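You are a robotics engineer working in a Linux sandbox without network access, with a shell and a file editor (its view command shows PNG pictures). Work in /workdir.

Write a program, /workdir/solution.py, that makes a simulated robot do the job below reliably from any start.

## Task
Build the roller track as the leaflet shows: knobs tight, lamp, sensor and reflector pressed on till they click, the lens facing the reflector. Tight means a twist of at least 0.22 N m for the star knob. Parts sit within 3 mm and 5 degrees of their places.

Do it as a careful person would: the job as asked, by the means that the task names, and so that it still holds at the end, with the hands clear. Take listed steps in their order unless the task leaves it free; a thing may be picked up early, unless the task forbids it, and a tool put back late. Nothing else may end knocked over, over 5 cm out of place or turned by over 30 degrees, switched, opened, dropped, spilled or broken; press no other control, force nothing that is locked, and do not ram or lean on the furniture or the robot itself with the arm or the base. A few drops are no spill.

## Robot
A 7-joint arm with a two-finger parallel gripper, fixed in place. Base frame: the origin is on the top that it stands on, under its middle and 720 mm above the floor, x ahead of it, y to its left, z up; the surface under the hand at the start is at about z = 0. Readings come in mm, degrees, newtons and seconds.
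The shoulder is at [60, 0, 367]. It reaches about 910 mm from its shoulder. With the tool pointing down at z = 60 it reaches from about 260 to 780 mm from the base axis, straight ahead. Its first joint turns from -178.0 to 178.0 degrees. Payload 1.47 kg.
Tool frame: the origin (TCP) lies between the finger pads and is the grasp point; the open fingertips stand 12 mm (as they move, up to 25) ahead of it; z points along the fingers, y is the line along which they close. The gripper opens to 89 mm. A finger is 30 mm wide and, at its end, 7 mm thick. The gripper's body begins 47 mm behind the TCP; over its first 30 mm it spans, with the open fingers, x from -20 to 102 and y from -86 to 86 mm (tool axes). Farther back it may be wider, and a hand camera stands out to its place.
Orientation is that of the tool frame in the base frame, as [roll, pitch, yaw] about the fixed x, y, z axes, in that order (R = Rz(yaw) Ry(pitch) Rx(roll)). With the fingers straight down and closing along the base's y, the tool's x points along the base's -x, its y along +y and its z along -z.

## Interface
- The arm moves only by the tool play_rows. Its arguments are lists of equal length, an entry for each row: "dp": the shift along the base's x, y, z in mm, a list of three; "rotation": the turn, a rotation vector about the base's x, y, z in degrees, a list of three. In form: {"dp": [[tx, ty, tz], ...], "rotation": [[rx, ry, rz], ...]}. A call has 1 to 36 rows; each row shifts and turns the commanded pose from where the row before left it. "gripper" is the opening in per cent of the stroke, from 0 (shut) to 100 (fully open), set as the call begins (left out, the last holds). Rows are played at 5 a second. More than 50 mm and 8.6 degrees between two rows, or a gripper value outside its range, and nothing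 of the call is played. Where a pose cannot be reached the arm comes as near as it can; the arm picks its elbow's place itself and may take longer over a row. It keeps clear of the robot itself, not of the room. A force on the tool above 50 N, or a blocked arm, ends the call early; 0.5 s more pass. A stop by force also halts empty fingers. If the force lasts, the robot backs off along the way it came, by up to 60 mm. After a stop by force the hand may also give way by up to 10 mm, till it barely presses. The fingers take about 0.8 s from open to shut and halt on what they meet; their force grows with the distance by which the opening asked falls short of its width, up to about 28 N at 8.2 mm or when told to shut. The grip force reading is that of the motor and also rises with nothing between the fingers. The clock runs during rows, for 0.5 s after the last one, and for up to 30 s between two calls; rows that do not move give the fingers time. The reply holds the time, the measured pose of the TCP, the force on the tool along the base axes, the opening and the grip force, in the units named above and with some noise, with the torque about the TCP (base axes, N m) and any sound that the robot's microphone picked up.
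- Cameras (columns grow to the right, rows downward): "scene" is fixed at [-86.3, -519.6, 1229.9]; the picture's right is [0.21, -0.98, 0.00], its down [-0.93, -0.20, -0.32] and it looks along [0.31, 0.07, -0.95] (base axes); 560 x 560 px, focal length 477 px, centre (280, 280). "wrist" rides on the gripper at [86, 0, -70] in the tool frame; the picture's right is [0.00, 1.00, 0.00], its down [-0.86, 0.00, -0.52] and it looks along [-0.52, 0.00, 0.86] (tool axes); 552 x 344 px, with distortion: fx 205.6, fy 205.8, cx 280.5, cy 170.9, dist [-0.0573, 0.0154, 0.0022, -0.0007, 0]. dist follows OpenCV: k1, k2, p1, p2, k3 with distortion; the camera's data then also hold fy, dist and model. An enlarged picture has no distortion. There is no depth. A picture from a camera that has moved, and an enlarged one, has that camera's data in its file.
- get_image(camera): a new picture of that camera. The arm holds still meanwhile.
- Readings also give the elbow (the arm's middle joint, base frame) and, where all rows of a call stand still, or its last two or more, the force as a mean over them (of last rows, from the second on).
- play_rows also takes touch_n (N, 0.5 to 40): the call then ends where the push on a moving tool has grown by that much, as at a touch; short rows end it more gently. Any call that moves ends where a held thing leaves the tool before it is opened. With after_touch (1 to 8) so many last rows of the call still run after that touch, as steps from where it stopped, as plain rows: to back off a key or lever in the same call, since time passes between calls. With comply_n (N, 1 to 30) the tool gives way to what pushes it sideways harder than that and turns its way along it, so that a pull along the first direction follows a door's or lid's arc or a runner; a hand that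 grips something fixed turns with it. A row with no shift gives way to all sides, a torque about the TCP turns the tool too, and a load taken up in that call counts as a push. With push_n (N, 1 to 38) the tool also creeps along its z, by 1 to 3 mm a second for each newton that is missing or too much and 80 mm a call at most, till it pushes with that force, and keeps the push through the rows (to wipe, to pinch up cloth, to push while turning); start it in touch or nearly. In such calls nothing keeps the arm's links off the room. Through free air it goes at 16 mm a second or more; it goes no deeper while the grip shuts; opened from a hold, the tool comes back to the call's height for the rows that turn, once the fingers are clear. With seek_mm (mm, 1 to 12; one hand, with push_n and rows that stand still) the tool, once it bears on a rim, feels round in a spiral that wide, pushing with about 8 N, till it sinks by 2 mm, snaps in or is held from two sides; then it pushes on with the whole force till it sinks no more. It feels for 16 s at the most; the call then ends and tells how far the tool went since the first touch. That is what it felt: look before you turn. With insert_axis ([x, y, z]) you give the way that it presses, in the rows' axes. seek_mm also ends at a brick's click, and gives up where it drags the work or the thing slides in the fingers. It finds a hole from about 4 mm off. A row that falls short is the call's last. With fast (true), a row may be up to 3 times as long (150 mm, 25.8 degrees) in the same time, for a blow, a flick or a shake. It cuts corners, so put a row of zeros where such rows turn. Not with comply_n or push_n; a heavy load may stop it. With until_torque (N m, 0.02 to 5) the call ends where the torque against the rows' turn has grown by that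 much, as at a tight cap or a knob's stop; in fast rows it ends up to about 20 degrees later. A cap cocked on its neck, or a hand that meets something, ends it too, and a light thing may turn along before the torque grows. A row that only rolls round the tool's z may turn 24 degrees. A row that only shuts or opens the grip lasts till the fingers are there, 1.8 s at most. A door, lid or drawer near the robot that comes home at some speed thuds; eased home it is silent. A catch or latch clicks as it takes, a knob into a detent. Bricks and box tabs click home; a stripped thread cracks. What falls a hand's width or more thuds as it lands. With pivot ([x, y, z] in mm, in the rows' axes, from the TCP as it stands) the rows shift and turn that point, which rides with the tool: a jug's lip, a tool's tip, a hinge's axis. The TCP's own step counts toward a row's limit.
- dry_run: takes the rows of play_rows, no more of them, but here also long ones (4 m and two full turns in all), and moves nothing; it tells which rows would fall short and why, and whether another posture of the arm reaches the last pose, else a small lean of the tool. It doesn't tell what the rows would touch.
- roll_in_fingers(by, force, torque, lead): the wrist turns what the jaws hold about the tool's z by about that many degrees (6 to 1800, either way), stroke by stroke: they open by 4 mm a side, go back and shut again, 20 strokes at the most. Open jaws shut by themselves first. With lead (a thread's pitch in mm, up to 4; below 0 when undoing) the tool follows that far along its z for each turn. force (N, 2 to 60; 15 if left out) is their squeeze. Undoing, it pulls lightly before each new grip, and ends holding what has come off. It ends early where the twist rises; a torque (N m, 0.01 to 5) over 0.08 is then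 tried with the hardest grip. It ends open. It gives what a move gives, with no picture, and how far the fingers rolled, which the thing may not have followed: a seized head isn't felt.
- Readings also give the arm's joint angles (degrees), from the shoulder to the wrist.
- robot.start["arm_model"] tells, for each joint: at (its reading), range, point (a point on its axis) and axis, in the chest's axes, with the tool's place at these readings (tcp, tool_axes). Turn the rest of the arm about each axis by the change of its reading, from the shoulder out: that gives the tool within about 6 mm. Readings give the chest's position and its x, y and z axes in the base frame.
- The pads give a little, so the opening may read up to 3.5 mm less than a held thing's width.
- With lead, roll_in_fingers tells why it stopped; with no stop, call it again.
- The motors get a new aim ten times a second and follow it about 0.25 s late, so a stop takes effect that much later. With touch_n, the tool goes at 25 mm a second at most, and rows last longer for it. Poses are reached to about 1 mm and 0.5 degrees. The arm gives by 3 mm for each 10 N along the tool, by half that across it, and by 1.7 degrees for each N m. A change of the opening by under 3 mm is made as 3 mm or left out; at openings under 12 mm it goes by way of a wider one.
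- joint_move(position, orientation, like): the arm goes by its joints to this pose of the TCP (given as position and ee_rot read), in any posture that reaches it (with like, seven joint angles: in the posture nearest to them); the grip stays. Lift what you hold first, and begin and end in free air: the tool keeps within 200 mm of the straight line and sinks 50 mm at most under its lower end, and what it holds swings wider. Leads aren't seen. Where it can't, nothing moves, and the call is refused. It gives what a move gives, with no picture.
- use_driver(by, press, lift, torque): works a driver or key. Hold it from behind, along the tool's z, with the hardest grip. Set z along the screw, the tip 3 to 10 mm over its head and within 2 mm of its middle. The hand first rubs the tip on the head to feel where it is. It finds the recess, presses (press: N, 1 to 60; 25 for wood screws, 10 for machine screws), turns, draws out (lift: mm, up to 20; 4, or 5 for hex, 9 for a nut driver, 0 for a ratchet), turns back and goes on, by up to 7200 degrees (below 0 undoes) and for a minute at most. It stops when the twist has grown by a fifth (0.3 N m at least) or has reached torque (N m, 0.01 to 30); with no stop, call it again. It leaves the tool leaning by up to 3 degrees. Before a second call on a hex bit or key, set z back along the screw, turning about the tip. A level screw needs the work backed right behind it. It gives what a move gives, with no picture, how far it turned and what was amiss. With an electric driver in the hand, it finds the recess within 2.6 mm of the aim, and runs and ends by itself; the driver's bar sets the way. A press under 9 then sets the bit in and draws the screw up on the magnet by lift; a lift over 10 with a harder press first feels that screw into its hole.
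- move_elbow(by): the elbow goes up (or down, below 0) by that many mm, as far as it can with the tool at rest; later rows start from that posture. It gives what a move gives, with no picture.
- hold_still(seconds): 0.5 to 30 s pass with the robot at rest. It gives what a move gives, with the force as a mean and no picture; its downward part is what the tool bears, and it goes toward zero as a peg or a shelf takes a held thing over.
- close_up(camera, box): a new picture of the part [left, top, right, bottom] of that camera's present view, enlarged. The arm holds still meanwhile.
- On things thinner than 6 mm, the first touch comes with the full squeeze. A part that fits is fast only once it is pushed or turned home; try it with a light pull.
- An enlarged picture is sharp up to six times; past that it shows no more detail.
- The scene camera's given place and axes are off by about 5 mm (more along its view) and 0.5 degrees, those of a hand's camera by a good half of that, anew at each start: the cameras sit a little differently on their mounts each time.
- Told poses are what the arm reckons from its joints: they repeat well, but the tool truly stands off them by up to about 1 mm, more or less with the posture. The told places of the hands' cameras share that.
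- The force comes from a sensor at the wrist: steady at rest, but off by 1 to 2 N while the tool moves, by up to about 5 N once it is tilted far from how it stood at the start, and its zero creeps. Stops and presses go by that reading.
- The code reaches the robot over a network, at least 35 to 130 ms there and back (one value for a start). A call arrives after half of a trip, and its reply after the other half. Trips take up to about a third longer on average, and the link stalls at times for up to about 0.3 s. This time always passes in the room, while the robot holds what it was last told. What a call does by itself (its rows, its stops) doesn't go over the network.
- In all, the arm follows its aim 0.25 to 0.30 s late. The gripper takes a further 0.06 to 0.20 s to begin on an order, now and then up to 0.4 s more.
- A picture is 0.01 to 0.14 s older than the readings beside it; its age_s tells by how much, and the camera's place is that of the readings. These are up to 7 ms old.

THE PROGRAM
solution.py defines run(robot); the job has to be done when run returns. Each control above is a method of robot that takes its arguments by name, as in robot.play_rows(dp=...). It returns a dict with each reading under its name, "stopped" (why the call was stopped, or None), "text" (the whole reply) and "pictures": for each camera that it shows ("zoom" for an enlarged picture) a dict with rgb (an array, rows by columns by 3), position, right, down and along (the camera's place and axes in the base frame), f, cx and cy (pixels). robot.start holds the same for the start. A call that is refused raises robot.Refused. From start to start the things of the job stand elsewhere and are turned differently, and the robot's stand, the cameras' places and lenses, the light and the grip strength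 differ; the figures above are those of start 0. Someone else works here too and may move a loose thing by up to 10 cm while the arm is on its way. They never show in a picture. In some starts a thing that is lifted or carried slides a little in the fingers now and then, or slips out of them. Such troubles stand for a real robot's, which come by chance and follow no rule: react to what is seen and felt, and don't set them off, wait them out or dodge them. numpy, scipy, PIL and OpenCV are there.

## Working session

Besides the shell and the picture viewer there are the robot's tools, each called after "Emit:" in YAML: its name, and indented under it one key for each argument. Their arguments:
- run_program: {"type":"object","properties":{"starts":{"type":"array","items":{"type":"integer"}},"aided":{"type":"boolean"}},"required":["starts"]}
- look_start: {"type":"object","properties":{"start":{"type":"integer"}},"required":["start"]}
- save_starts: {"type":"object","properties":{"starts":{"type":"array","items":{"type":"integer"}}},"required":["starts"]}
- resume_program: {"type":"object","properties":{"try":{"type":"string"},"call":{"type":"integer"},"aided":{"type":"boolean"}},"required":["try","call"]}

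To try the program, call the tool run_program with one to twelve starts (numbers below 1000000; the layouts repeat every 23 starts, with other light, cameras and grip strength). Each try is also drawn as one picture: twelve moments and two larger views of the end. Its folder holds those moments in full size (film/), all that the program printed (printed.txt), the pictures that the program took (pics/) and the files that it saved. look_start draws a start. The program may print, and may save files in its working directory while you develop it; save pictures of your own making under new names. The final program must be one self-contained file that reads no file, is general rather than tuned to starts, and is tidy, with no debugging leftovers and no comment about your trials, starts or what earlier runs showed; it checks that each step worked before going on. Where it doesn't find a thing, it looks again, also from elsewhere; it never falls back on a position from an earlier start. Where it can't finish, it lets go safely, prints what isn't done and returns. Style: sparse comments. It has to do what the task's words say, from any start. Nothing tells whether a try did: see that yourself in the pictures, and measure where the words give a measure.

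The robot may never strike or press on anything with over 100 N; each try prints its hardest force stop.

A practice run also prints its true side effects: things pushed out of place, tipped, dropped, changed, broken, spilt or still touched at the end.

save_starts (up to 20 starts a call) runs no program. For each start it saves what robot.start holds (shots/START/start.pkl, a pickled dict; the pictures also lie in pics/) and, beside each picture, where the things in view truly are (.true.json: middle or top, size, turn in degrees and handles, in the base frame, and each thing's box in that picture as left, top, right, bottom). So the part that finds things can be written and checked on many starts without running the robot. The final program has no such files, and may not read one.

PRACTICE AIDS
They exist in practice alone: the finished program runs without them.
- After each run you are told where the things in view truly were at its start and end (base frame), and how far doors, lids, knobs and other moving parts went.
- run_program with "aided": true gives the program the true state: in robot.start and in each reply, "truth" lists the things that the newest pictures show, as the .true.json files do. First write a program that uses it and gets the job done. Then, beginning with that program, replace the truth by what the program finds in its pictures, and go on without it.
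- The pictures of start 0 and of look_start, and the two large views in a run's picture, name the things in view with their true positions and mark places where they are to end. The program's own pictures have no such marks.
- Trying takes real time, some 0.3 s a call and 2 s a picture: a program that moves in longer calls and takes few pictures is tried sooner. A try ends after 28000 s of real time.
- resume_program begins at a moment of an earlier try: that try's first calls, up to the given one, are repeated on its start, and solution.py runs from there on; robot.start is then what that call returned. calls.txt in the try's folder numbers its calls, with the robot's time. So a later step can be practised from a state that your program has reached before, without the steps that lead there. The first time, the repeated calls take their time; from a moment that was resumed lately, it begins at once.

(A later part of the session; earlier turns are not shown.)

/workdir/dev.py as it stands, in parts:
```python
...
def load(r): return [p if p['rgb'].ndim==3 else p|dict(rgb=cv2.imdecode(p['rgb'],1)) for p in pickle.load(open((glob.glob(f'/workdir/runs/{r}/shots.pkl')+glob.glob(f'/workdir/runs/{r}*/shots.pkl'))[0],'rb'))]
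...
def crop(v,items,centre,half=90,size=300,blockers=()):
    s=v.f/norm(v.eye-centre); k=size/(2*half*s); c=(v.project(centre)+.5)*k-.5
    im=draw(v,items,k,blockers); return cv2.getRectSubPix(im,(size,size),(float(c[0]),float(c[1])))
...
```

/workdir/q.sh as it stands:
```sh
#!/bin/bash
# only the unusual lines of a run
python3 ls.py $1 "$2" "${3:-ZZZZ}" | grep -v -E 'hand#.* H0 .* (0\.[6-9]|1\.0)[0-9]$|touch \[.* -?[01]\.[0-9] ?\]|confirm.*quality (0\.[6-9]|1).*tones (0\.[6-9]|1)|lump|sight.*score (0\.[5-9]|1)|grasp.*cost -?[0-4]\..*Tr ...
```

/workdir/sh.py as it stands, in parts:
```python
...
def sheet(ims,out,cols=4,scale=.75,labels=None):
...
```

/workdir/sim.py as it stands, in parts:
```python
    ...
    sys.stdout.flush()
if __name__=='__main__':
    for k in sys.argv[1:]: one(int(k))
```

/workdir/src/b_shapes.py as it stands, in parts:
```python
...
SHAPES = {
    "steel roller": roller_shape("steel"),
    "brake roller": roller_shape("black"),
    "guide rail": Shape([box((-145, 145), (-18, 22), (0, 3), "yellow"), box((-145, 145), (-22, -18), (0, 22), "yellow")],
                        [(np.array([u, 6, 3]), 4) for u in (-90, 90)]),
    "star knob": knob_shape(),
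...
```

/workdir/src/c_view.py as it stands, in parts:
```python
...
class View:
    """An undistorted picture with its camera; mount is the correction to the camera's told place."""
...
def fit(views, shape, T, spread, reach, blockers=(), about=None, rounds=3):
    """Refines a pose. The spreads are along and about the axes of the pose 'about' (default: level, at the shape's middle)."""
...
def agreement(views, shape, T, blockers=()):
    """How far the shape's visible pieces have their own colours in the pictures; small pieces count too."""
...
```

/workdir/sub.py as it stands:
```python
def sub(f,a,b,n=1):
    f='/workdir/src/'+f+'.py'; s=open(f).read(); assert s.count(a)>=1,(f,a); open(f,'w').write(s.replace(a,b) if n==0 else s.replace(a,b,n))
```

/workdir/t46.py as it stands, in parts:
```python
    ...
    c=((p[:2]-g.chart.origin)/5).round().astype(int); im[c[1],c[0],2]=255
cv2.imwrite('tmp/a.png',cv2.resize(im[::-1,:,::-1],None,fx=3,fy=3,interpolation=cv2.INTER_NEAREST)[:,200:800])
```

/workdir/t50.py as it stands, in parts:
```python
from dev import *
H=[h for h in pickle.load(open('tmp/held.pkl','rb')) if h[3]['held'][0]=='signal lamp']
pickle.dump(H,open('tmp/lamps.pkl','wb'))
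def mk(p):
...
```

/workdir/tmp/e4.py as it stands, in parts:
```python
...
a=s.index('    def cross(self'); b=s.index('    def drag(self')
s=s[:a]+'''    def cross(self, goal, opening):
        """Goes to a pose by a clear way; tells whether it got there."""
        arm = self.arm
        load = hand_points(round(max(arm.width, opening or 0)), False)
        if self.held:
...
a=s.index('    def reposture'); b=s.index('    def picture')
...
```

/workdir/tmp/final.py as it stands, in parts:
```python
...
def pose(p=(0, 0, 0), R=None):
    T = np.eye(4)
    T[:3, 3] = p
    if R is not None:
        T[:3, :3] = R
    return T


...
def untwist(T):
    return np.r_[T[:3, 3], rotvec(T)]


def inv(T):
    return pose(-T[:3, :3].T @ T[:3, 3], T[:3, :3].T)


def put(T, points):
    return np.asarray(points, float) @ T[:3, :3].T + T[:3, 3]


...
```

```bash
cd /workdir; cp -r src src_bak7; cat > t51.py <<'E'
from dev import *
import sys
H=pickle.load(open('tmp/lamps.pkl','rb'))
def mk(p):
    v=View(p|dict(rgb=cv2.imdecode(p['rgb'],1)),p['mount'],p['tool'],p['width']); v.table=p['table']; return v
def insp(view,shape,T,tool,centre,long=False):
    about=pose(put(T,centre),tool[:3,:3])
    def tried(guess, spread, reach, doubt):
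        found, quality, _ = fit([view], shape, guess, spread, reach, [], about)
        inward = -(inv(about) @ found @ inv(T) @ about)[2, 3]
        return quality * np.sqrt(agreement([view], shape, found)) - doubt - 0.03 * max(inward - 3, 0), found
    fits = [tried(T, [2, 0.8, 1.5, 0, 2 * long, 0.4], 3, 0), tried(T, [4, 0.8, 4, 0, 6, 0.4], 6, 0.07),tried(T, [6, 0.8, 8, 0, 12, 0.4], 12, 0.12)]
    k=int(np.argmax([f[0] for f in fits]))
    return k,untwist(inv(about) @ fits[k][1] @ inv(T) @ about)[[0,1,2,4]],[f[0] for f in fits],fits[k][1]
if __name__=='__main__':
    rows=[]
    for r,k,f,p in H:
        if not f: continue
        v=mk(p); T=p['tool']@p['held'][1]
        h,d,sc,F=insp(v,SHAPES['signal lamp'],T,p['tool'],np.array([0,0,28.]))
        tilt=np.degrees(np.arctan2(p['held'][1][0,2],-p['held'][1][2,2]))
        rows.append(d)
        if abs(d[0])>1.2 or abs(d[2])>1.5 or abs(d[3])>2: print(r,k,'tilt %.0f'%tilt,h,d,np.round(sc,2))
    rows=np.array(rows); print(len(rows),'median',np.median(rows,0),'mad',np.median(np.abs(rows),0))
E
OMP_NUM_THREADS=1 python3 t51.py
python3 - <<'E'
from sub import sub
sub('c_view','''elif tone == "steel":  # its rim mirrors the surroundings
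                span = int(5 * np.median(self.scale)) + 1''','''elif tone in GLOSSY:
                span = int(GLOSSY[tone] * np.median(self.scale)) + 1''')
sub('c_view','''def lookup(image''','''GLOSSY = {"steel": 5, "orange": 8}  # the width of the rim in which they mirror the surroundings


def lookup(image''')
E
sed -i 's/^}\n\n\nGLOSSY/}\nGLOSSY/' src/c_view.py; OMP_NUM_THREADS=1 python3 t51.py
```

```text
020_start10 25 tilt 0 1 [-2.06  0.73  3.68  0.99] [0.64 0.65 0.56]
020_start10 125 tilt -0 1 [-6.65  0.33  7.89  2.82] [0.61 0.61 0.54]
023_start32 178 tilt -42 0 [-1.44 -0.08  2.33 -0.  ] [0.65 0.53 0.48]
025_start13 102 tilt 0 0 [-1.51 -0.22  3.16  0.  ] [0.68 0.54 0.46]
025_start17 91 tilt 30 2 [-2.01  0.08  4.35 -5.61] [0.69 0.68 0.71]
027_start37 121 tilt -12 0 [-1.26  0.91 -0.05 -0.  ] [0.56 0.51 0.37]
027_start38 98 tilt 6 0 [-1.96  0.23  2.06  0.  ] [0.76 0.71 0.52]
027_start39 98 tilt -0 0 [-1.64 -0.12  0.89  0.  ] [0.55 0.49 0.5 ]
027_start42 28 tilt -6 1 [-6.59 -0.25  9.4  -0.76] [0.62 0.66 0.65]
028_start44 103 tilt -24 0 [-1.95 -0.14  1.78  0.  ] [0.56 0.47 0.53]
028_start49 93 tilt -24 0 [-1.84 -0.22  2.37 -0.  ] [0.63 0.54 0.39]
029_start50 134 tilt 24 1 [ 0.9   0.31  4.01 -8.47] [0.51 0.67 0.6 ]
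029_start50 172 tilt -0 1 [-3.92 -0.02  4.35  1.58] [0.63 0.64 0.54]
029_start52 165 tilt 18 1 [-4.28  0.04  6.91  1.37] [0.69 0.72 0.68]
029_start53 89 tilt 6 1 [-3.4  -0.33  5.6   0.03] [0.67 0.73 0.61]
029_start55 88 tilt 24 1 [ 1.55  0.03  0.65 -9.53] [0.65 0.69 0.64]
029_start57 114 tilt 6 0 [-2.5  -0.23  2.92  0.  ] [0.82 0.77 0.7 ]
029_start59 89 tilt -18 0 [-2.4  -0.71  1.6   0.  ] [0.65 0.63 0.55]
029_start63 88 tilt -24 1 [-9.35  0.58 11.11  2.44] [0.5  0.59 0.53]
49 median [-0.4  -0.05  0.63 -0.  ] mad [0.58 0.23 0.65 0.  ]
020_start3 140 tilt 0 0 [ 1.36 -0.33  0.93 -0.  ] [0.67 0.55 0.48]
023_start32 178 tilt -42 0 [-1.29  0.29  2.15  0.  ] [0.84 0.77 0.77]
025_start13 102 tilt 0 0 [-1.36 -0.18  2.93 -0.  ] [0.67 0.55 0.5 ]
027_start39 98 tilt -0 0 [-1.33 -0.07  0.39 -0.  ] [0.59 0.54 0.48]
028_start44 103 tilt -24 0 [-1.36 -0.16  0.83  0.  ] [0.64 0.58 0.54]
029_start50 134 tilt 24 1 [ 5.26  0.65 -2.39 -8.16] [0.62 0.7  0.65]
029_start59 89 tilt -18 0 [-1.48 -0.6   0.22  0.  ] [0.61 0.6  0.51]
029_start63 88 tilt -24 1 [-2.05 -0.07  0.06 -4.96] [0.48 0.59 0.53]
49 median [ 0.18 -0.07 -0.24 -0.  ] mad [0.55 0.26 0.47 0.  ]
```

```bash
cd /workdir; cat > t52.py <<'E'
from t51 import *
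ims=[];lab=[]
for r,k,f,p in H:
    if (r,k) in (('029_start50',134),('029_start63',88),('029_start55',88),('025_start13',102)):
        v=mk(p); T=p['tool']@p['held'][1]; sh=SHAPES['signal lamp']
        h,d,sc,F=insp(v,sh,T,p['tool'],np.array([0,0,28.]))
        about=pose(put(T,[0,0,28]),p['tool'][:3,:3])
        F0=fit([v],sh,T,[2,.8,1.5,0,0,.4],3,[],about)[0]
        for G in (T,F0,F):
            ims.append(crop(v,[(sh,G)],put(T,[0,0,26]),36,400)); lab.append(f'{r[-2:]}/{k}')
sheet(ims,'tmp/a.png',3,0.8,lab)
E
OMP_NUM_THREADS=1 python3 t52.py
```

```text
(no output)
```

View /workdir/tmp/a.png

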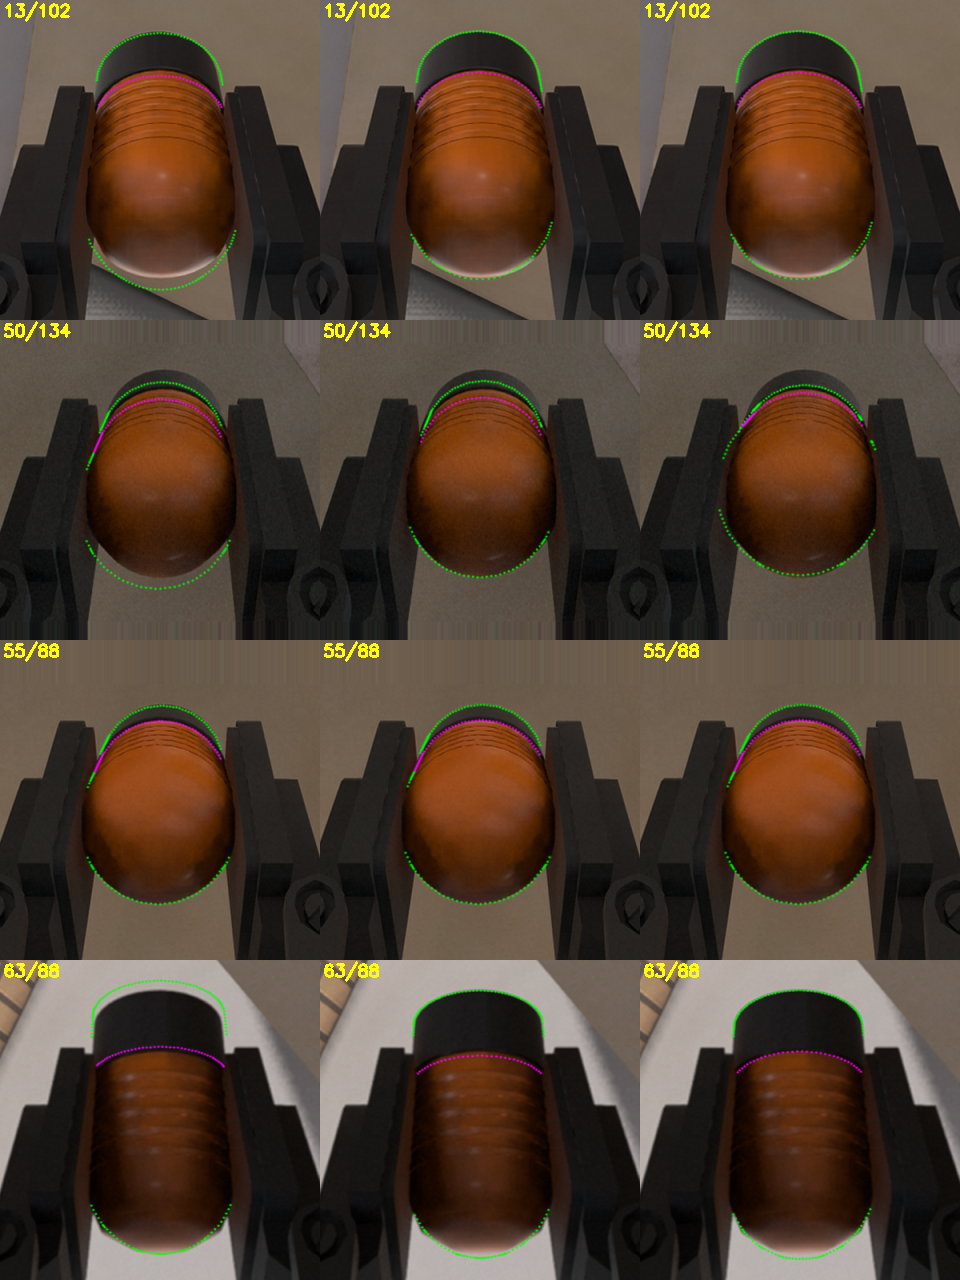

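```bash
cd /workdir; ./q.sh 029_start52 'STEP 0' 'STEP 15' | head -120
```

```text
[0 steel roller]
 grasp reflector cost 0.5 hold [0. 0.1 41. ] open 18 direct False z [0. 0. -1.] rest 0
 park reflector at [417. -395. 0.] up [0. 0. 1.] z [-0. 0. -1.]
 hand#26 H0 -0.2 0.0 0.7 -0.0 0.59
 sight#27 steel roller [414.9 -27.4 15. ] moved [0.3 0.3 -0.1 -0. 1.4 -0.1] score 0.44
[3 steel roller]
 grasp steel roller cost 5.2 h[0.] open 52 direct True z [-0.14 -0.14 -0.98] rest 0
[4 steel roller]
 grasp steel roller cost 7.3 hold [15. 0. 0.] open 52 direct True z [-0.14 -0.13 -0.98] rest 0
TROUBLE a part is caught
 examined steel roller [176.2 169.4 21.5] up [-0. 0. 1.] yaw 45 [0.69, 0.47]
 grasp steel roller cost 7.6 h[0.] open 44 direct True z [-0.29 -0.29 -0.91] rest 0
TROUBLE a part is caught
 examined steel roller [182.5 175.9 21.4] up [-0.01 0. 1. ] yaw 45 [0.45, 0.0]
 grasp steel roller cost 9.4 h[0.] open 62 direct True z [-0.28 0.11 -0.95] rest 0
TROUBLE a part is caught
 examined steel roller [177.1 170.2 20.6] up [-0.01 0. 1. ] yaw 45 [0.65, 0.0]
 grasp steel roller cost 9.7 hold [15. 0. 0.] open 52 direct True z [-0.29 -0.29 -0.91] rest 0
TROUBLE a part is caught
 examined steel roller [177. 170.4 20.8] up [0.01 0. 1. ] yaw -135 [0.65, 0.45]
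 grasp steel roller cost 12.7 hold [-15. 0. 0.] open 62 direct True z [-0.27 0.11 -0.96] rest 0
 unwind [27. -10. -25. 118. -5. 72. -146.]
TROUBLE the arm finds no way
 grasp steel roller cost 12.5 hold [-15. 0. 0.] open 52 direct True z [-0.14 -0.14 -0.98] rest 0
TROUBLE a part is caught
 examined steel roller [177. 170.5 21. ] up [-0. 0. 1.] yaw 45 [0.67, 0.45]
 grasp steel roller cost 12.9 h[0.] open 44 direct True z [-0.29 -0.29 -0.91] rest 0
 sight#90 steel roller [176.8 170.2 20.7] moved [-0.3 0. -0.4 0. -0.3 -0.1] score 0.48
 sight#94 steel roller [176.9 170.3 20.8] moved [0.1 -0.1 0.4 -0. -0.3 0.1] score 0.44
TROUBLE a part is caught
 examined steel roller [177. 170.5 20.9] up [0.01 0. 1. ] yaw -135 [0.68, 0.47]
 grasp steel roller cost 13.1 h[0.] open 44 direct True z [-0.29 -0.29 -0.91] rest 0
 sight#104 steel roller [177. 170.7 21. ] moved [-0.4 -0.2 0.1 0. 0.2 -0. ] score 0.46
TROUBLE a part is caught
 examined steel roller [183.2 177. 21.4] up [0.01 0. 1. ] yaw -135 [0.46, 0.0]
 drag steel roller cost 13.3 by [49. 50. 0.]
 sight#112 steel roller [176.6 171.1 20. ] moved [8.9 -0.5 -1.5 -0. 1.4 -0.7] score 0.46
 examined steel roller [207.9 201.5 20.2] up [-0.01 0. 1. ] yaw 45 [0.59, 0.0]
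 grasp steel roller cost 6.5 hold [15. 0. 0.] open 52 direct True z [-0.16 -0.16 -0.98] rest 0
[7 guide rail]
 drag guide rail cost 13.5 by [-68. -18. 0.]
 examined guide rail [867.4 -80.6 11. ] up [0. 0. 1.] yaw 116 [0.91, 0.91]
 grasp guide rail cost 13.9 hold [0. -20. 14.] open 26 direct True z [0.49 -0.08 -0.87] rest 0
[8 star knob]
 twists [0.11, 0.16, 0.23, 0.21, 0.2, 0.36, 0.39] 29.9
[9 star knob]
 felt [-0.0 -0.7 5.5]
 twists [0.16, 0.2, 0.24, 0.15, 0.31, 0.32, 0.4, 0.45] 29.9
[10 star knob]
 twists [0.13, 0.2, 0.23, 0.25, 0.25, 0.37, 0.37] 29.9
[11 star knob]
 felt [4.4e-03 -1.7e+00 6.1e+00]
 twists [0.22, 0.28, 0.18, 0.31, 0.29, 0.4, 0.46] 29.9
[13 reflector calls]
 hand#157 H0 -0.9 -0.1 1.6 0.0 0.59
   ! 2022.6 {'heard': 'snap'}
[14 light sensor]
 touch [-0.1 -0.1 2.3]
   ! 2066.0 {'heard': 'snap'}
```

```bash
cd /workdir; cat src/f_plan.py
```

```text
# ---------------------------------------------------------------- planning

BACK_OFF = 75.0
REGRIP, DRAG, RIGHTING = 6.0, 7.0, 25.0  # the costs of setting a part down anew, of dragging it, and of each turn toward upright
ROUGH = 11.0
STEEPEST = 58.0


class Hold:
    """Where the pads take a part: a point, the line across (or the axis of a round piece), the width there,
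    and how far the fingertips pass that point. A hold with a max_tilt is good for fitting the part.
    Its style is "flat", "round", "rough" (the part may turn as the fingers shut) or "scrape" (they slide on the table)."""

    def __init__(self, centre, line, width, bites, cost=0.0, max_tilt=-1, style="flat"):
        self.centre, self.line, self.width = np.array(centre, float), line, width
        self.bites, self.cost, self.max_tilt, self.style = bites, cost, max_tilt, style
        self.least = 8 if style == "rough" else 0.6 * width
        self.floor = -2 if style == "scrape" else 1.9


ROLLER_HOLDS = [Hold((x, 0, 0), X, 30, (11, 8, 5.5), abs(x) / 10, 30 if abs(x) < 30 else -1, "round")
                for x in (0, 15, -15, 32, -32, 47, -47)]
ROLLER_HOLDS += [Hold((x, 0, 0), X, 8, (9, 6), abs(x) / 10, style="round") for x in (72.5, -72.5, 75, -75)]
HOLDS = {
    "steel roller": ROLLER_HOLDS,
    "brake roller": ROLLER_HOLDS,
    "guide rail": [Hold((x, -20, 14), Y, 4, (5, 2, -1, -4), abs(x) / 12, -1 if x else 48) for x in (0, 25, -25, 50, -50)]
    + [Hold((x, 12, 1.5), Z, 3, (8, 4), abs(x) / 12) for x in (0, 40, -40)]
    + [Hold((x, 0, 5.5), unit((0, 4, -1)), 45.4, [1.3], 5 + abs(x) / 12, style="scrape") for x in (0, 30, -30)],
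    "star knob": [Hold((0, 0, 28), Z, 30, (6, 3, 0.5), 0, 24, "round"), Hold((0, 0, 24), Z, 30, (12, 6), 0.5, style="round"),
                  Hold((0, 0, 9), Z, 16, (6, 3), style="round")],
    "end stop": [Hold((x, 0, 30), Y, 24, (16, 10, 4, 0), abs(x) / 10, -1 if x else 24) for x in (0, 20, -20, 42, -42)]
    + [Hold((x, 0, 22.5), Z, 45, (8, 4), 1) for x in (15, -15)],
    "reflector": [Hold((0, 0.1, 41), Y, 9, (15, 11, 7, 3), 0, 30), Hold((0, 0, 36), X, 30, (12, 7, 3), 1),
                  Hold((0, 0, 40), Z, 26, (12, 7), 2.5, style="round")],
    "light sensor": [Hold((0, 0, 38), X, 22, (18, 13, 8, 3), 0, 30), Hold((0, 1.8, 33), Y, 35, (12, 7, 3), 1),
                     Hold((0, 0, 36), Z, 30, (12, 7), 2.5, style="round")],
    "signal lamp": [Hold((0, 0, 28), Z, 30, (10, 7, 4), 0, 24, "round")],
}
SYMMETRY = {"steel roller": 180, "brake roller": 180, "end stop": 180, "star knob": 15, "signal lamp": 15}


def rough_holds(thing, yaw):
    """Holds across the top of a small part's outline, for where it lies wedged."""
    if thing.is_long:
        return
    points = part_points(thing.kind, True)
    depths = (points @ thing.T[2, :3]).max() - points @ thing.T[2, :3]
    for way, depth in itertools.product(yaw + np.arange(0, 180, 15), (26, 19, 13, 8)):
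        axes = thing.T[:3, :3].T @ turn(Z, way)
        top = points[depths < depth] @ axes
        low, high = top.min(0), top.max(0)
        yield Hold(axes @ (low + high) / 2, axes[:, 0], high[0] - low[0], [depth / 2], ROUGH + (26 - depth) / 3, style="rough")


def crowding(gap):
    return 8 / gap - 1 if gap > 0.7 else np.inf


def strain(q):
    """The cost of a posture with the wrist nearly straight, where the arm winds itself up, or with the elbow shut."""
    return 2 * ramp(q[5], 22, -8) + ramp(q[3], 171, 177) + max(0, abs(q[6]) - 130) / 30


def tool_poses(kind, in_hand, place):
    """The tool's poses that put a held part at a place."""
    in_hand = unrolled(in_hand, -Z) if "roller" in kind else in_hand
    return [place @ flat(0, 0, 0, yaw) @ inv(in_hand) for yaw in range(0, 360, SYMMETRY.get(kind, 360))]


class Grasp:
    """The tool's pose and opening for taking a part, and the rest on which the part can then be set down."""

    def __init__(self, T, hold, opening, in_hand, direct, rest, lift, cost):
        self.T, self.hold, self.opening, self.in_hand = T, hold, opening, in_hand
        self.direct, self.rest, self.lift, self.cost = direct, rest, lift, cost

    @property
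    def above(self):
        return shifted(self.T, -BACK_OFF * self.T[:3, 2])


class World:
    """What is known of the table, and which moves it allows."""

    def __init__(self, kin, frame, ground, fixtures):
        self.kin, self.frame, self.ground = kin, frame, ground
        self.fixtures = [(STAND, np.eye(4))] + fixtures
        self.things = []
        self.hardships = {}

    @property
    def middle(self):
        return put(self.frame, (40, 0, 0))

    def bodies(self, *without):
        return [(FRAME_BULK, self.frame), *self.fixtures] + [(t.bulk, t.T) for t in self.things if t not in without]

    def loose(self, kind=None):
        return [t for t in self.things if not t.fitted and kind in (None, t.kind)]

    def in_frame(self, thing):
        return clearance(thing.points, [(FRAME_SPACE, self.frame)], 1) < 0

    def missing(self, kind):
        return KINDS[kind].count - sum(t.kind == kind for t in self.things)

    def masks(self):
        return [body for body in self.fixtures if body[0] is not TRAY_BULK]

    def lookalikes(self, kind, *without):
        """The pieces of known things that have a kind's colours."""
        tones = KINDS[kind].tones.replace("white", "steel").split()
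        return [(s, t.T) for t in self.things if t not in without for s in t.shape.solids if s.tone.replace("white", "steel") in tones]

    def search(self, views, kind, centre, half, count, *without):
        """Where parts of a kind may lie, best first. Known things are blanked out, unless that leaves nothing clear."""
        found, alike = [], self.lookalikes(kind, *without)
        for masks in [alike, []] if alike else [[]]:
            chart = Chart(views, centre, half, 3 if half < 250 else 4, self.masks() + masks)
            found += search(chart, kind, self.bodies(*without), count, self.ground.holds(chart.xy))
            if any(t.score > KINDS[kind].clear for t in found):
                break
        return sorted(found, key=lambda t: -t.score)

    def intrusion(self, points):
        """How deep the points reach into things that have no name."""
        return max(0.0, (self.ground.chart.at(self.ground.clutter, points) - points[:, 2]).max())

    def posture(self, T, seed=None):
        q = self.kin.solve(T, seed) if self.kin.may_reach(T) else None
        if q is None:
            return None
        forearm = np.linspace(*self.kin.forward(q)[1][[3, 5]], 8)
        return q if clearance(forearm, self.fixtures[1:], 70) > 65 else None

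    def elbow_room(self, T):
        return clearance(T[None, :3, 3], [body for body in self.fixtures if body[0] is WALL], 300)

    def reaches(self, *poses):
        return all(self.posture(T) is not None for T in poses)

    def is_free(self, T, opening=STROKE):
        return self.reaches(T) and clearance(put(T, hand_points(opening, False)), self.bodies(), 20) >= 20

    def viewpoints(self, point):
        """Tool poses and openings with which the camera sees a point from three sides."""
        offset = point - self.kin.shoulder
        for spins in ((-115, -70, -160), (0, 35, -35), (115, 70, 160)):
            for side, spin, lean, distance in itertools.product((0, 20, -20), spins, (0, 18, -18, 34, 48), (140, 200)):
                T = self.kin.from_polar(heading(offset), norm(offset[:2]), point[2], side, -lean, spin) @ pose((25, 0, -distance))
                in_sight = clearance(np.linspace(put(T, CAMERA), point, 20)[:-3], self.masks(), 8) >= 8
                if opening := in_sight and next((w for w in (STROKE, 20) if self.is_free(T, w)), None):
                    yield T, opening
                    break

    def hardship(self, thing, target):
        """The least that fitting a part at a target costs. Near the shoulder, the hand has to be tilted for it."""
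        key, hold, best = target.tobytes(), HOLDS[thing.kind][0], 9.0
        if key not in self.hardships:
            square = pose(hold.centre, DOWN @ turn(Z, 90 * ((hold.line @ X == 1) != (hold.style == "round"))))
            for tilt, yaw, bite in itertools.product(sorted(range(-hold.max_tilt, hold.max_tilt + 1, 6), key=abs), (0, 180), hold.bites):
                if abs(tilt) / 10 < best - 0.3:
                    in_hand = inv(square @ flat(0, 0, 0, yaw) @ pose(R=turn(Y, tilt)) @ pose((0, 0, bite - tip_depth(hold.width))))
                    best = min(best, abs(tilt) / 10 + (hold.bites[0] - bite) / 4 + self.seating(thing, in_hand, hold.width, target)[0])
            self.hardships[key] = best
        return self.hardships[key]

    def stances(self, thing, hardship, worst):
        """Rows of (cost, hold, tool axes, lean, slide along the pads, whether good for fitting, rest), cheapest first."""
        rows, axes, level = [], thing.T[:3, :3], thing.rest[1]
        for hold in [*HOLDS[thing.kind], *rough_holds(thing, heading(self.frame[:3, 0]))]:
            line, leans, tilts = axes @ hold.line, range(-36, 37, 6), range(-180, 180, 6)
            slides = (0, 4, -4, 8, -8, 12, -12) if level else [0] if thing.is_long else (0, 7, -7)
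            if hold.style == "rough":
                across, leans, tilts = [(line, 0), (-line, 0)], (0, 12, -12), range(-48, 49, 12)
                slides = (0, 4, -4, 8, -8, 12, -12)
            elif hold.style == "round" and abs(line[2]) > 0.7:
                across = [(axes @ turn(Z, a) @ Y, 0.06 * abs(wrap(a, 60)) * (thing.kind == "star knob")) for a in range(0, 360, 15)]
                leans = range(-18, 19, 6)
            elif hold.style == "round":
                across = [(s * turn(line, a) @ unit(np.cross(line, Z)), abs(a) / 12) for a in range(-32, 33, 8) for s in (1, -1)]
                leans = [0]
            else:
                across = [(line, 0), (-line, 0)] * int(abs(line[2]) < 0.7)
                leans = [0] if hold.style == "scrape" else leans
            for (y, cost), tilt in itertools.product(across, tilts):
                z = -Z if hold.style == "rough" else unit(np.cross(y, np.cross(y, axes @ (Z + 0.001 * X))))
                R = np.c_[np.cross(y, z), y, z] @ turn(Y, tilt)
                slant = angle(R[:, 2], -Z + y[2] * y)
                if slant > STEEPEST:
                    continue
                reach = {"rough": 0, "scrape": STEEPEST + 7}.get(hold.style, STEEPEST)
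                rests = [rest for rest in KINDS[thing.kind].rests if reach and angle(R[:, 2] @ axes, rest[0]) < reach]
                rest = min(rests + [(-axes[2], level + 0.01)], key=lambda rest: rest[1])
                cost += hold.cost + slant / 10 + RIGHTING * rest[1] + 4 * abs(y @ axes @ rest[0]) * (level > 0)
                for lean, slide in itertools.product(leans, slides) if cost - hardship < worst else ():
                    fits = abs(tilt) <= hold.max_tilt and not slide
                    extra = abs(lean) / 5 + (lean / 12) ** 2 + abs(slide) / 4 + (-hardship if fits else REGRIP)
                    rows.append((cost + extra, hold, R, lean, slide, fits, rest))
        return sorted(rows, key=lambda row: row[0])

    def grasp(self, thing, target=None, ignore=(), near=None, worst=36.0):
        """The best way to take a thing; direct if it can be fitted at the target in that grip."""
        bodies = [b for b in self.bodies(thing, *ignore) + thing.felt if norm(put(b[1], b[0].centre) - thing.centre) < b[0].radius + 380]
        best, seats, hardship = None, {}, 0 if target is None else self.hardship(thing, target)
        worst += RIGHTING * thing.rest[1]
        for cost, hold, R, lean, slide, fits, rest in self.stances(thing, hardship, worst):
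            if cost >= worst:
                break
            square, hand = pose(put(thing.T, hold.centre), R), hand_points(round(hold.width))
            if near is not None:
                cost += min(angle(R[:, 0], near[:3, 0]) / 100, 0.8)
            for bite in hold.bites:
                offset = pose((slide, 0, bite - tip_depth(hold.width)))
                T, in_hand = square @ pose(R=turn(X, lean)) @ offset, inv(square @ offset) @ thing.T
                total = cost + (hold.bites[0] - bite) / 4 + 5 * sum(row_count(T, failed, 10) < 1.5 for failed in thing.failed)
                if total >= worst or not self.kin.may_reach(T):
                    continue
                shut = put(T, hand)
                if shut[:, 2].min() < hold.floor or total + crowding(clearance(shut[::5], bodies, 8)) >= worst:
                    continue
                drop = max(0, 1.9 - put(tool_poses(thing.kind, in_hand, resting(thing.kind, rest[0]))[0], hand)[:, 2].min())
                if drop > 6 or clearance(hand_points(round(hold.width) + 9), [(thing.shape, in_hand)], 2) < 1.4:
                    continue
                total += drop / 2
                direct = fits and target is not None
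                if direct:
                    key = id(hold), bite, *(in_hand[:3, :3] @ hold.line if hold.style == "round" else in_hand.ravel()).round(2)
                    if key not in seats:
                        seats[key] = self.seating(thing, in_hand, hold.width, target)[0]
                    direct = seats[key] < REGRIP
                    total += seats[key] if direct else REGRIP + hardship
                fit_cost, opening = self.entry(thing, T, hold.width, bodies, worst - total) if total < worst else (0, None)
                if opening is None:
                    continue
                q = self.posture(T)
                if q is None or self.posture(shifted(T, -BACK_OFF * T[:3, 2]), q) is None:
                    break
                lift_cost, lift = self.exit(thing, T, shut, q, bodies, 0.15 * (hold.style == "rough"))
                total += fit_cost + lift_cost + strain(q)
                if total < worst:
                    worst, best = total, Grasp(T, hold, opening, in_hand, direct, rest, lift, total)
        return best

    def entry(self, thing, T, width, bodies, worst):
        """The cost and the opening with which the fingers get down round a thing."""
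        best = worst, None
        shut = clearance(put(T, hand_points(round(width))), bodies, 8)
        for spare in (22, 32, 14, 9) if crowding(shut) < worst else ():
            opening = round(width + spare)
            points = swept(put(T, hand_points(opening)), -T[:3, 2], [0, 7, 16, 30, 50, BACK_OFF])
            own = clearance(points[points[:, 2] < 120], [(thing.bulk, thing.T)], 8)
            cost = 0.5 * crowding(own + 1) + (spare != 22) * 0.1
            if cost < best[0]:
                cost += crowding(clearance(points, bodies, shut)) + min(self.intrusion(points), 80) / 10
                cost += min(self.intrusion(put(T, hand_points(opening + 22, False))), 40) / 25
                best = min(best, (cost, opening), key=lambda pair: pair[0])
        return best

    def exit(self, thing, T, hand, q, bodies, give):
        """The cost and the two shifts of the lift: where something is close over or beside the part, it first moves aside."""
        body = thing.points + give * (thing.centre - thing.points)
        body = body[gaps(body, bodies, 1) > 0]  # a peg may stand in it
        points, best = np.vstack([hand[::2], body]), (np.inf, None)
        needed = clearance(points, bodies, 2) - 1
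        for aside in [9 * Z] + [9 * Z + turn(Z, yaw) @ X * distance for distance in (4, 10, 18, 32) for yaw in range(0, 360, 45)]:
            cost = norm(aside[:2]) / 16
            if cost < best[0] - 0.3 and clearance(swept(points, aside, (0.25, 0.5, 0.75, 1)), bodies, 2) >= needed:
                gap = clearance(swept(points + aside, Z, np.arange(3, 58, 3)), bodies, 7)
                cost += crowding(gap + 1) if gap > 0 else 7 - 6 * gap if gap > -1.8 else np.inf
                top = aside + (BACK_OFF - 9) * Z
                if cost < best[0] and (raised := self.posture(shifted(T, top), q)) is not None:
                    best = min(best, (cost + 3 * ramp(raised[3], 171, 177), (aside, top)), key=lambda pair: pair[0])
        return best

    def fingertips(self, thing):
        """The tool's poses with the shut fingertips on top of a thing, the most upright first."""
        bodies, hand, body, poses = self.bodies(thing), hand_points(0), thing.points, []
        offsets = np.outer((0, 25, -25, 50, -50), X) if thing.is_long else np.outer((0, 17, -17), Z)
        if thing.kind == "guide rail" and thing.is_upright:
            offsets = [(0, 12, 0), (0, 18, 0), (50, 14, 0), (-50, 14, 0)]
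        leans = [(0, 0), *itertools.product((15, 30, 42), range(0, 360, 45))]
        for (lean, swing), offset, yaw in itertools.product(leans, offsets, (90, 270, 0, 180)):
            spot = put(thing.T, thing.shape.centre + offset)
            spot[2] = body[norm((body - spot)[:, :2]) < 14, 2].max(initial=3)
            R = turn(turn(Z, swing) @ X, lean) @ turn(Z, heading(thing.T[:3, 0]) + yaw) @ DOWN
            T = pose(spot, R) @ pose((0, 0, -tip_depth(0)))
            T = shifted(T, Z * (spot[2] - put(T, hand)[:, 2].min()))
            if clearance(swept(put(T, hand), Z, range(0, 51, 10)), bodies, 4) > 3 and self.reaches(T, shifted(T, 50 * Z)):
                poses.append(T)
                if len(poses) > 15:
                    break
        return poses

    def drag(self, thing, target, worst):
        """The tool's pose and the shift that best drag a thing to where it is easier to grip, or None.
        Rubber clings and small things topple or roll, so for them that is a last resort."""
        bodies, body, best = self.bodies(thing), thing.points, None
        price = DRAG * (1 + (thing.kind == "brake roller") + 2 * (not thing.is_long)) + 4 * thing.drags
        if body[:, 2].min() > 9 or worst < price + 1:
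            return None
        needed, starts = clearance(body, bodies, 1) - 2, self.fingertips(thing)
        along, square = heading(thing.T[:3, 0]), heading(self.frame[:3, 0])
        for yaw in [along, along + 180, *(square + np.arange(0, 360, 30))]:
            if thing.is_long and thing.kind != "guide rail" and abs(wrap(yaw - along, 180)) > 7:
                continue
            for shift in np.outer((25, 45, 70, 100), turn(Z, yaw) @ X):
                cost, moved = price + norm(shift) / 40, Thing(thing.kind, shifted(thing.T, shift))
                moved.bumps = [(moved.centre, body) for body in thing.felt]
                if cost >= worst or clearance(swept(body, shift, np.linspace(0.1, 1, 16)), bodies, 1) < needed:
                    break
                T = next((T for T in starts if self.reaches(shifted(T, shift), shifted(T, shift + 50 * Z))
                          and clearance(swept(put(T, hand_points(0)), shift, np.linspace(0, 1, 8)), bodies, 4) > 3), None)
                if T is None or not self.ground.holds(moved.points).all():
                    break
                if grasp := self.grasp(moved, target, [thing], worst=min(worst - cost, 18)):
                    worst, best = cost + max(grasp.cost - RIGHTING * thing.rest[1], 0) - 0.3, (T, shift)
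        return best

    def obstacle(self, thing, target, worst):
        """The loose neighbour whose removal would make a thing much easier to take, or None."""
        body = thing.points
        apart = {other: clearance(body, [(other.bulk, other.T)], 70) for other in self.loose() if other is not thing}
        for other in sorted(apart, key=apart.get)[:3] if worst > 20 else ():
            if apart[other] < 70 and self.grasp(thing, target, [other], worst=min(worst - 14, 12)) and self.grasp(other, worst=14):
                return other
        return None

    def seat_cost(self, thing, T, width):
        """How hard it is for the hand to come down to a pose and let go there, and the last joint's angle."""
        q = self.posture(T)
        above = None if q is None else self.posture(shifted(T, 45 * Z), q)
        if above is None:
            return np.inf, 0
        points = swept(put(T, hand_points(round(width) + 10)), Z, [0, 12, 30])
        cramped = ramp(np.minimum(above - self.kin.limits[:, 0], self.kin.limits[:, 1] - above)[:6].min(), 3, 0)
        return crowding(1 + clearance(points, self.bodies(thing), 7)) / 3 + 1.5 * cramped, q[6]

    def seating(self, thing, in_hand, width, target, near=None):
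        """The cost and the tool's pose for fitting a held part at the target; the cost is infinite if it can't be."""
        if thing.kind == "star knob":
            T, span = self.stroke(thing, in_hand, target)
            return (240 / span - 1) / 2 if span else np.inf, T
        rows = []
        for T in tool_poses(thing.kind, in_hand, target):
            cost, roll = self.seat_cost(thing, T, width)
            rows.append((cost + max(0, abs(roll) - 110) / 30 + (0 if near is None else abs(roll - near) / 150), T))
        return min(rows, key=lambda row: row[0])

    def stroke(self, knob, in_hand, target):
        """The tool's pose at which the longest clockwise stroke on a knob begins, and that stroke's angle."""
        poses = tool_poses(knob.kind, in_hand, target)[::-1]
        step = 360 // len(poses)
        free = [self.seat_cost(knob, T, 34)[0] < 2 for T in poses] * 2
        runs = [(free[k:k + len(poses)] + [False]).index(False) - 1 for k in range(len(poses))]
        first = int(np.argmax(runs))
        span = int(np.clip(runs[first] * step // 60 * 60, 0, 240))
        return poses[(first + (runs[first] - span // step) // 2) % len(poses)], span

    def parking(self, thing, in_hand, grasp, target):
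        """The tool's pose that sets a held part down on the bare table, where it is easy to take, and the part's; or None."""
        chart, bodies = self.ground.chart, self.bodies(thing)
        free = (self.ground.clutter == 0) & (self.ground.top > 0) & ~chart.covered(bodies, [2, 15, 30, TOP - 2, 80], 4)
        free &= ~chart.covered([(FRAME_SPACE, self.frame)], [TOP + 2], 4)
        room = cv2.distanceTransform(free.astype("u1"), cv2.DIST_L2, 3) * chart.cell
        spots = chart.xy[::2, ::2][room[::2, ::2] > 30]
        outward, is_lying = spots - self.kin.shoulder[:2], grasp.rest[1] > 0
        handy = ((norm(spots - thing.centre[:2]) + norm(spots - self.frame[:2, 3])) / 300
                 + np.clip(np.abs(norm(outward) - 470 - 30 * is_lying) - 130 + 90 * is_lying, 0, None) / 15)
        rest = resting(thing.kind, grasp.rest[0])
        half = np.abs(put(rest, thing.shape.vertices)[:, :2]).max(0)
        spine = np.outer(np.linspace(-1, 1, 9), half - half.min())
        rows = []
        for yaw in range(0, 360, 15):
            least = chart.at(room, spots[:, None] + spine @ turn(Z, yaw)[:2, :2].T).min(1) - half.min()
            cost = handy + np.clip(60 - least, 0, None) / 8 + 4 * np.clip(unit(outward) @ turn(Z, yaw)[:2] @ rest[:3, 2], 0, 1)
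            rows += [(cost[k], flat(*spots[k], 0, yaw) @ rest) for k in np.argsort(cost)[:900:10] if least[k] > 12]
        best, awkward = (np.inf, None), list(thing.bad_places)
        for cost, place in sorted(rows, key=lambda row: row[0]):
            if cost >= best[0] or len(awkward) > 40:
                break
            if any(norm((place - other)[:3, 3]) < 50 and norm(rotvec(place @ inv(other))) < 25 for other in awkward):
                continue
            T = tool_poses(thing.kind, in_hand, place)[0]
            q = self.posture(T)
            if q is None or self.posture(shifted(T, BACK_OFF * Z), q) is None or self.posture(T @ pose((0, 0, -BACK_OFF)), q) is None:
                continue
            hand = put(T, hand_points(round(grasp.hold.width) + 20, False))
            points = np.vstack([swept(hand, Z, [0, 30, BACK_OFF]), swept(hand, -T[:3, 2], [30, BACK_OFF])])
            cost += 3 * crowding(clearance(points, bodies, 20) / 2.5) + abs(q[6]) / 150 + 3 * strain(q) + self.intrusion(hand) / 10
            if cost < best[0] - 0.2:
                if self.grasp(Thing(thing.kind, place), target, [thing], worst=5 - 5 * is_lying) is None:
                    awkward.append(place)
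                    cost += 20
                best = min(best, (cost, (T, place)), key=lambda row: row[0])
        return best[1]

    def route(self, start, roll, goal, load, bodies):
        """The lowest clear path round the shoulder between two poses, for the load's points (tool frame), or None."""
        q = self.kin.solve(goal)
        if q is None:
            return None
        a, b = self.kin.polar(start, roll), self.kin.polar(goal, q[6])

        def margins(poses):
            points = np.vstack([put(T, load) for T in poses])
            return np.array([min(clearance(points, bodies, 16), points[:, 2].min(), 16 - self.intrusion(points) / 4),
                             clearance(points, [body for body in bodies if body[0] is LEAFLET_BULK], 45)])

        needed = np.minimum(margins([start]), margins([goal])) - 1.5
        radii = (0, 280) if min(a[1], b[1]) < 270 else [0]
        ways = [(0, 0, 0), *itertools.product((120, 150, 190, 240, 300, 350, 410), radii, (0, 1))]
        for berth, (height, radius, bulge) in itertools.product((45, 14), ways):
            knots = [a, a.copy(), (a + b) / 2, b.copy(), b]
            for knot in knots[1:4]:
                knot[1:3] = np.maximum(knot[1:3], (radius, height))
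            if bulge:
                knots[2][[1, 3, 4]] = 420, 0, 0
            line = [a]
            for u, v in zip(knots, knots[1:]):
                count = np.abs((v - u) * [np.radians(max(u[1], v[1])), 1, 1, 3, 3, 2.5]).max() / 24
                line += list(np.linspace(u, v, int(np.ceil(count)) + 1)[1:])
            poses = [self.kin.from_polar(*x) for x in line[1:]] or [goal]
            if np.any(margins(poses) < np.minimum(needed, (16, berth))):
                continue
            seed = q
            for T in poses[:0:-2]:
                seed = self.posture(T, seed * [1, 1, 0, 1, 1, 1, 1])
                if seed is None and (seed := self.posture(T)) is None:
                    break
            else:
                return poses
        return None
```

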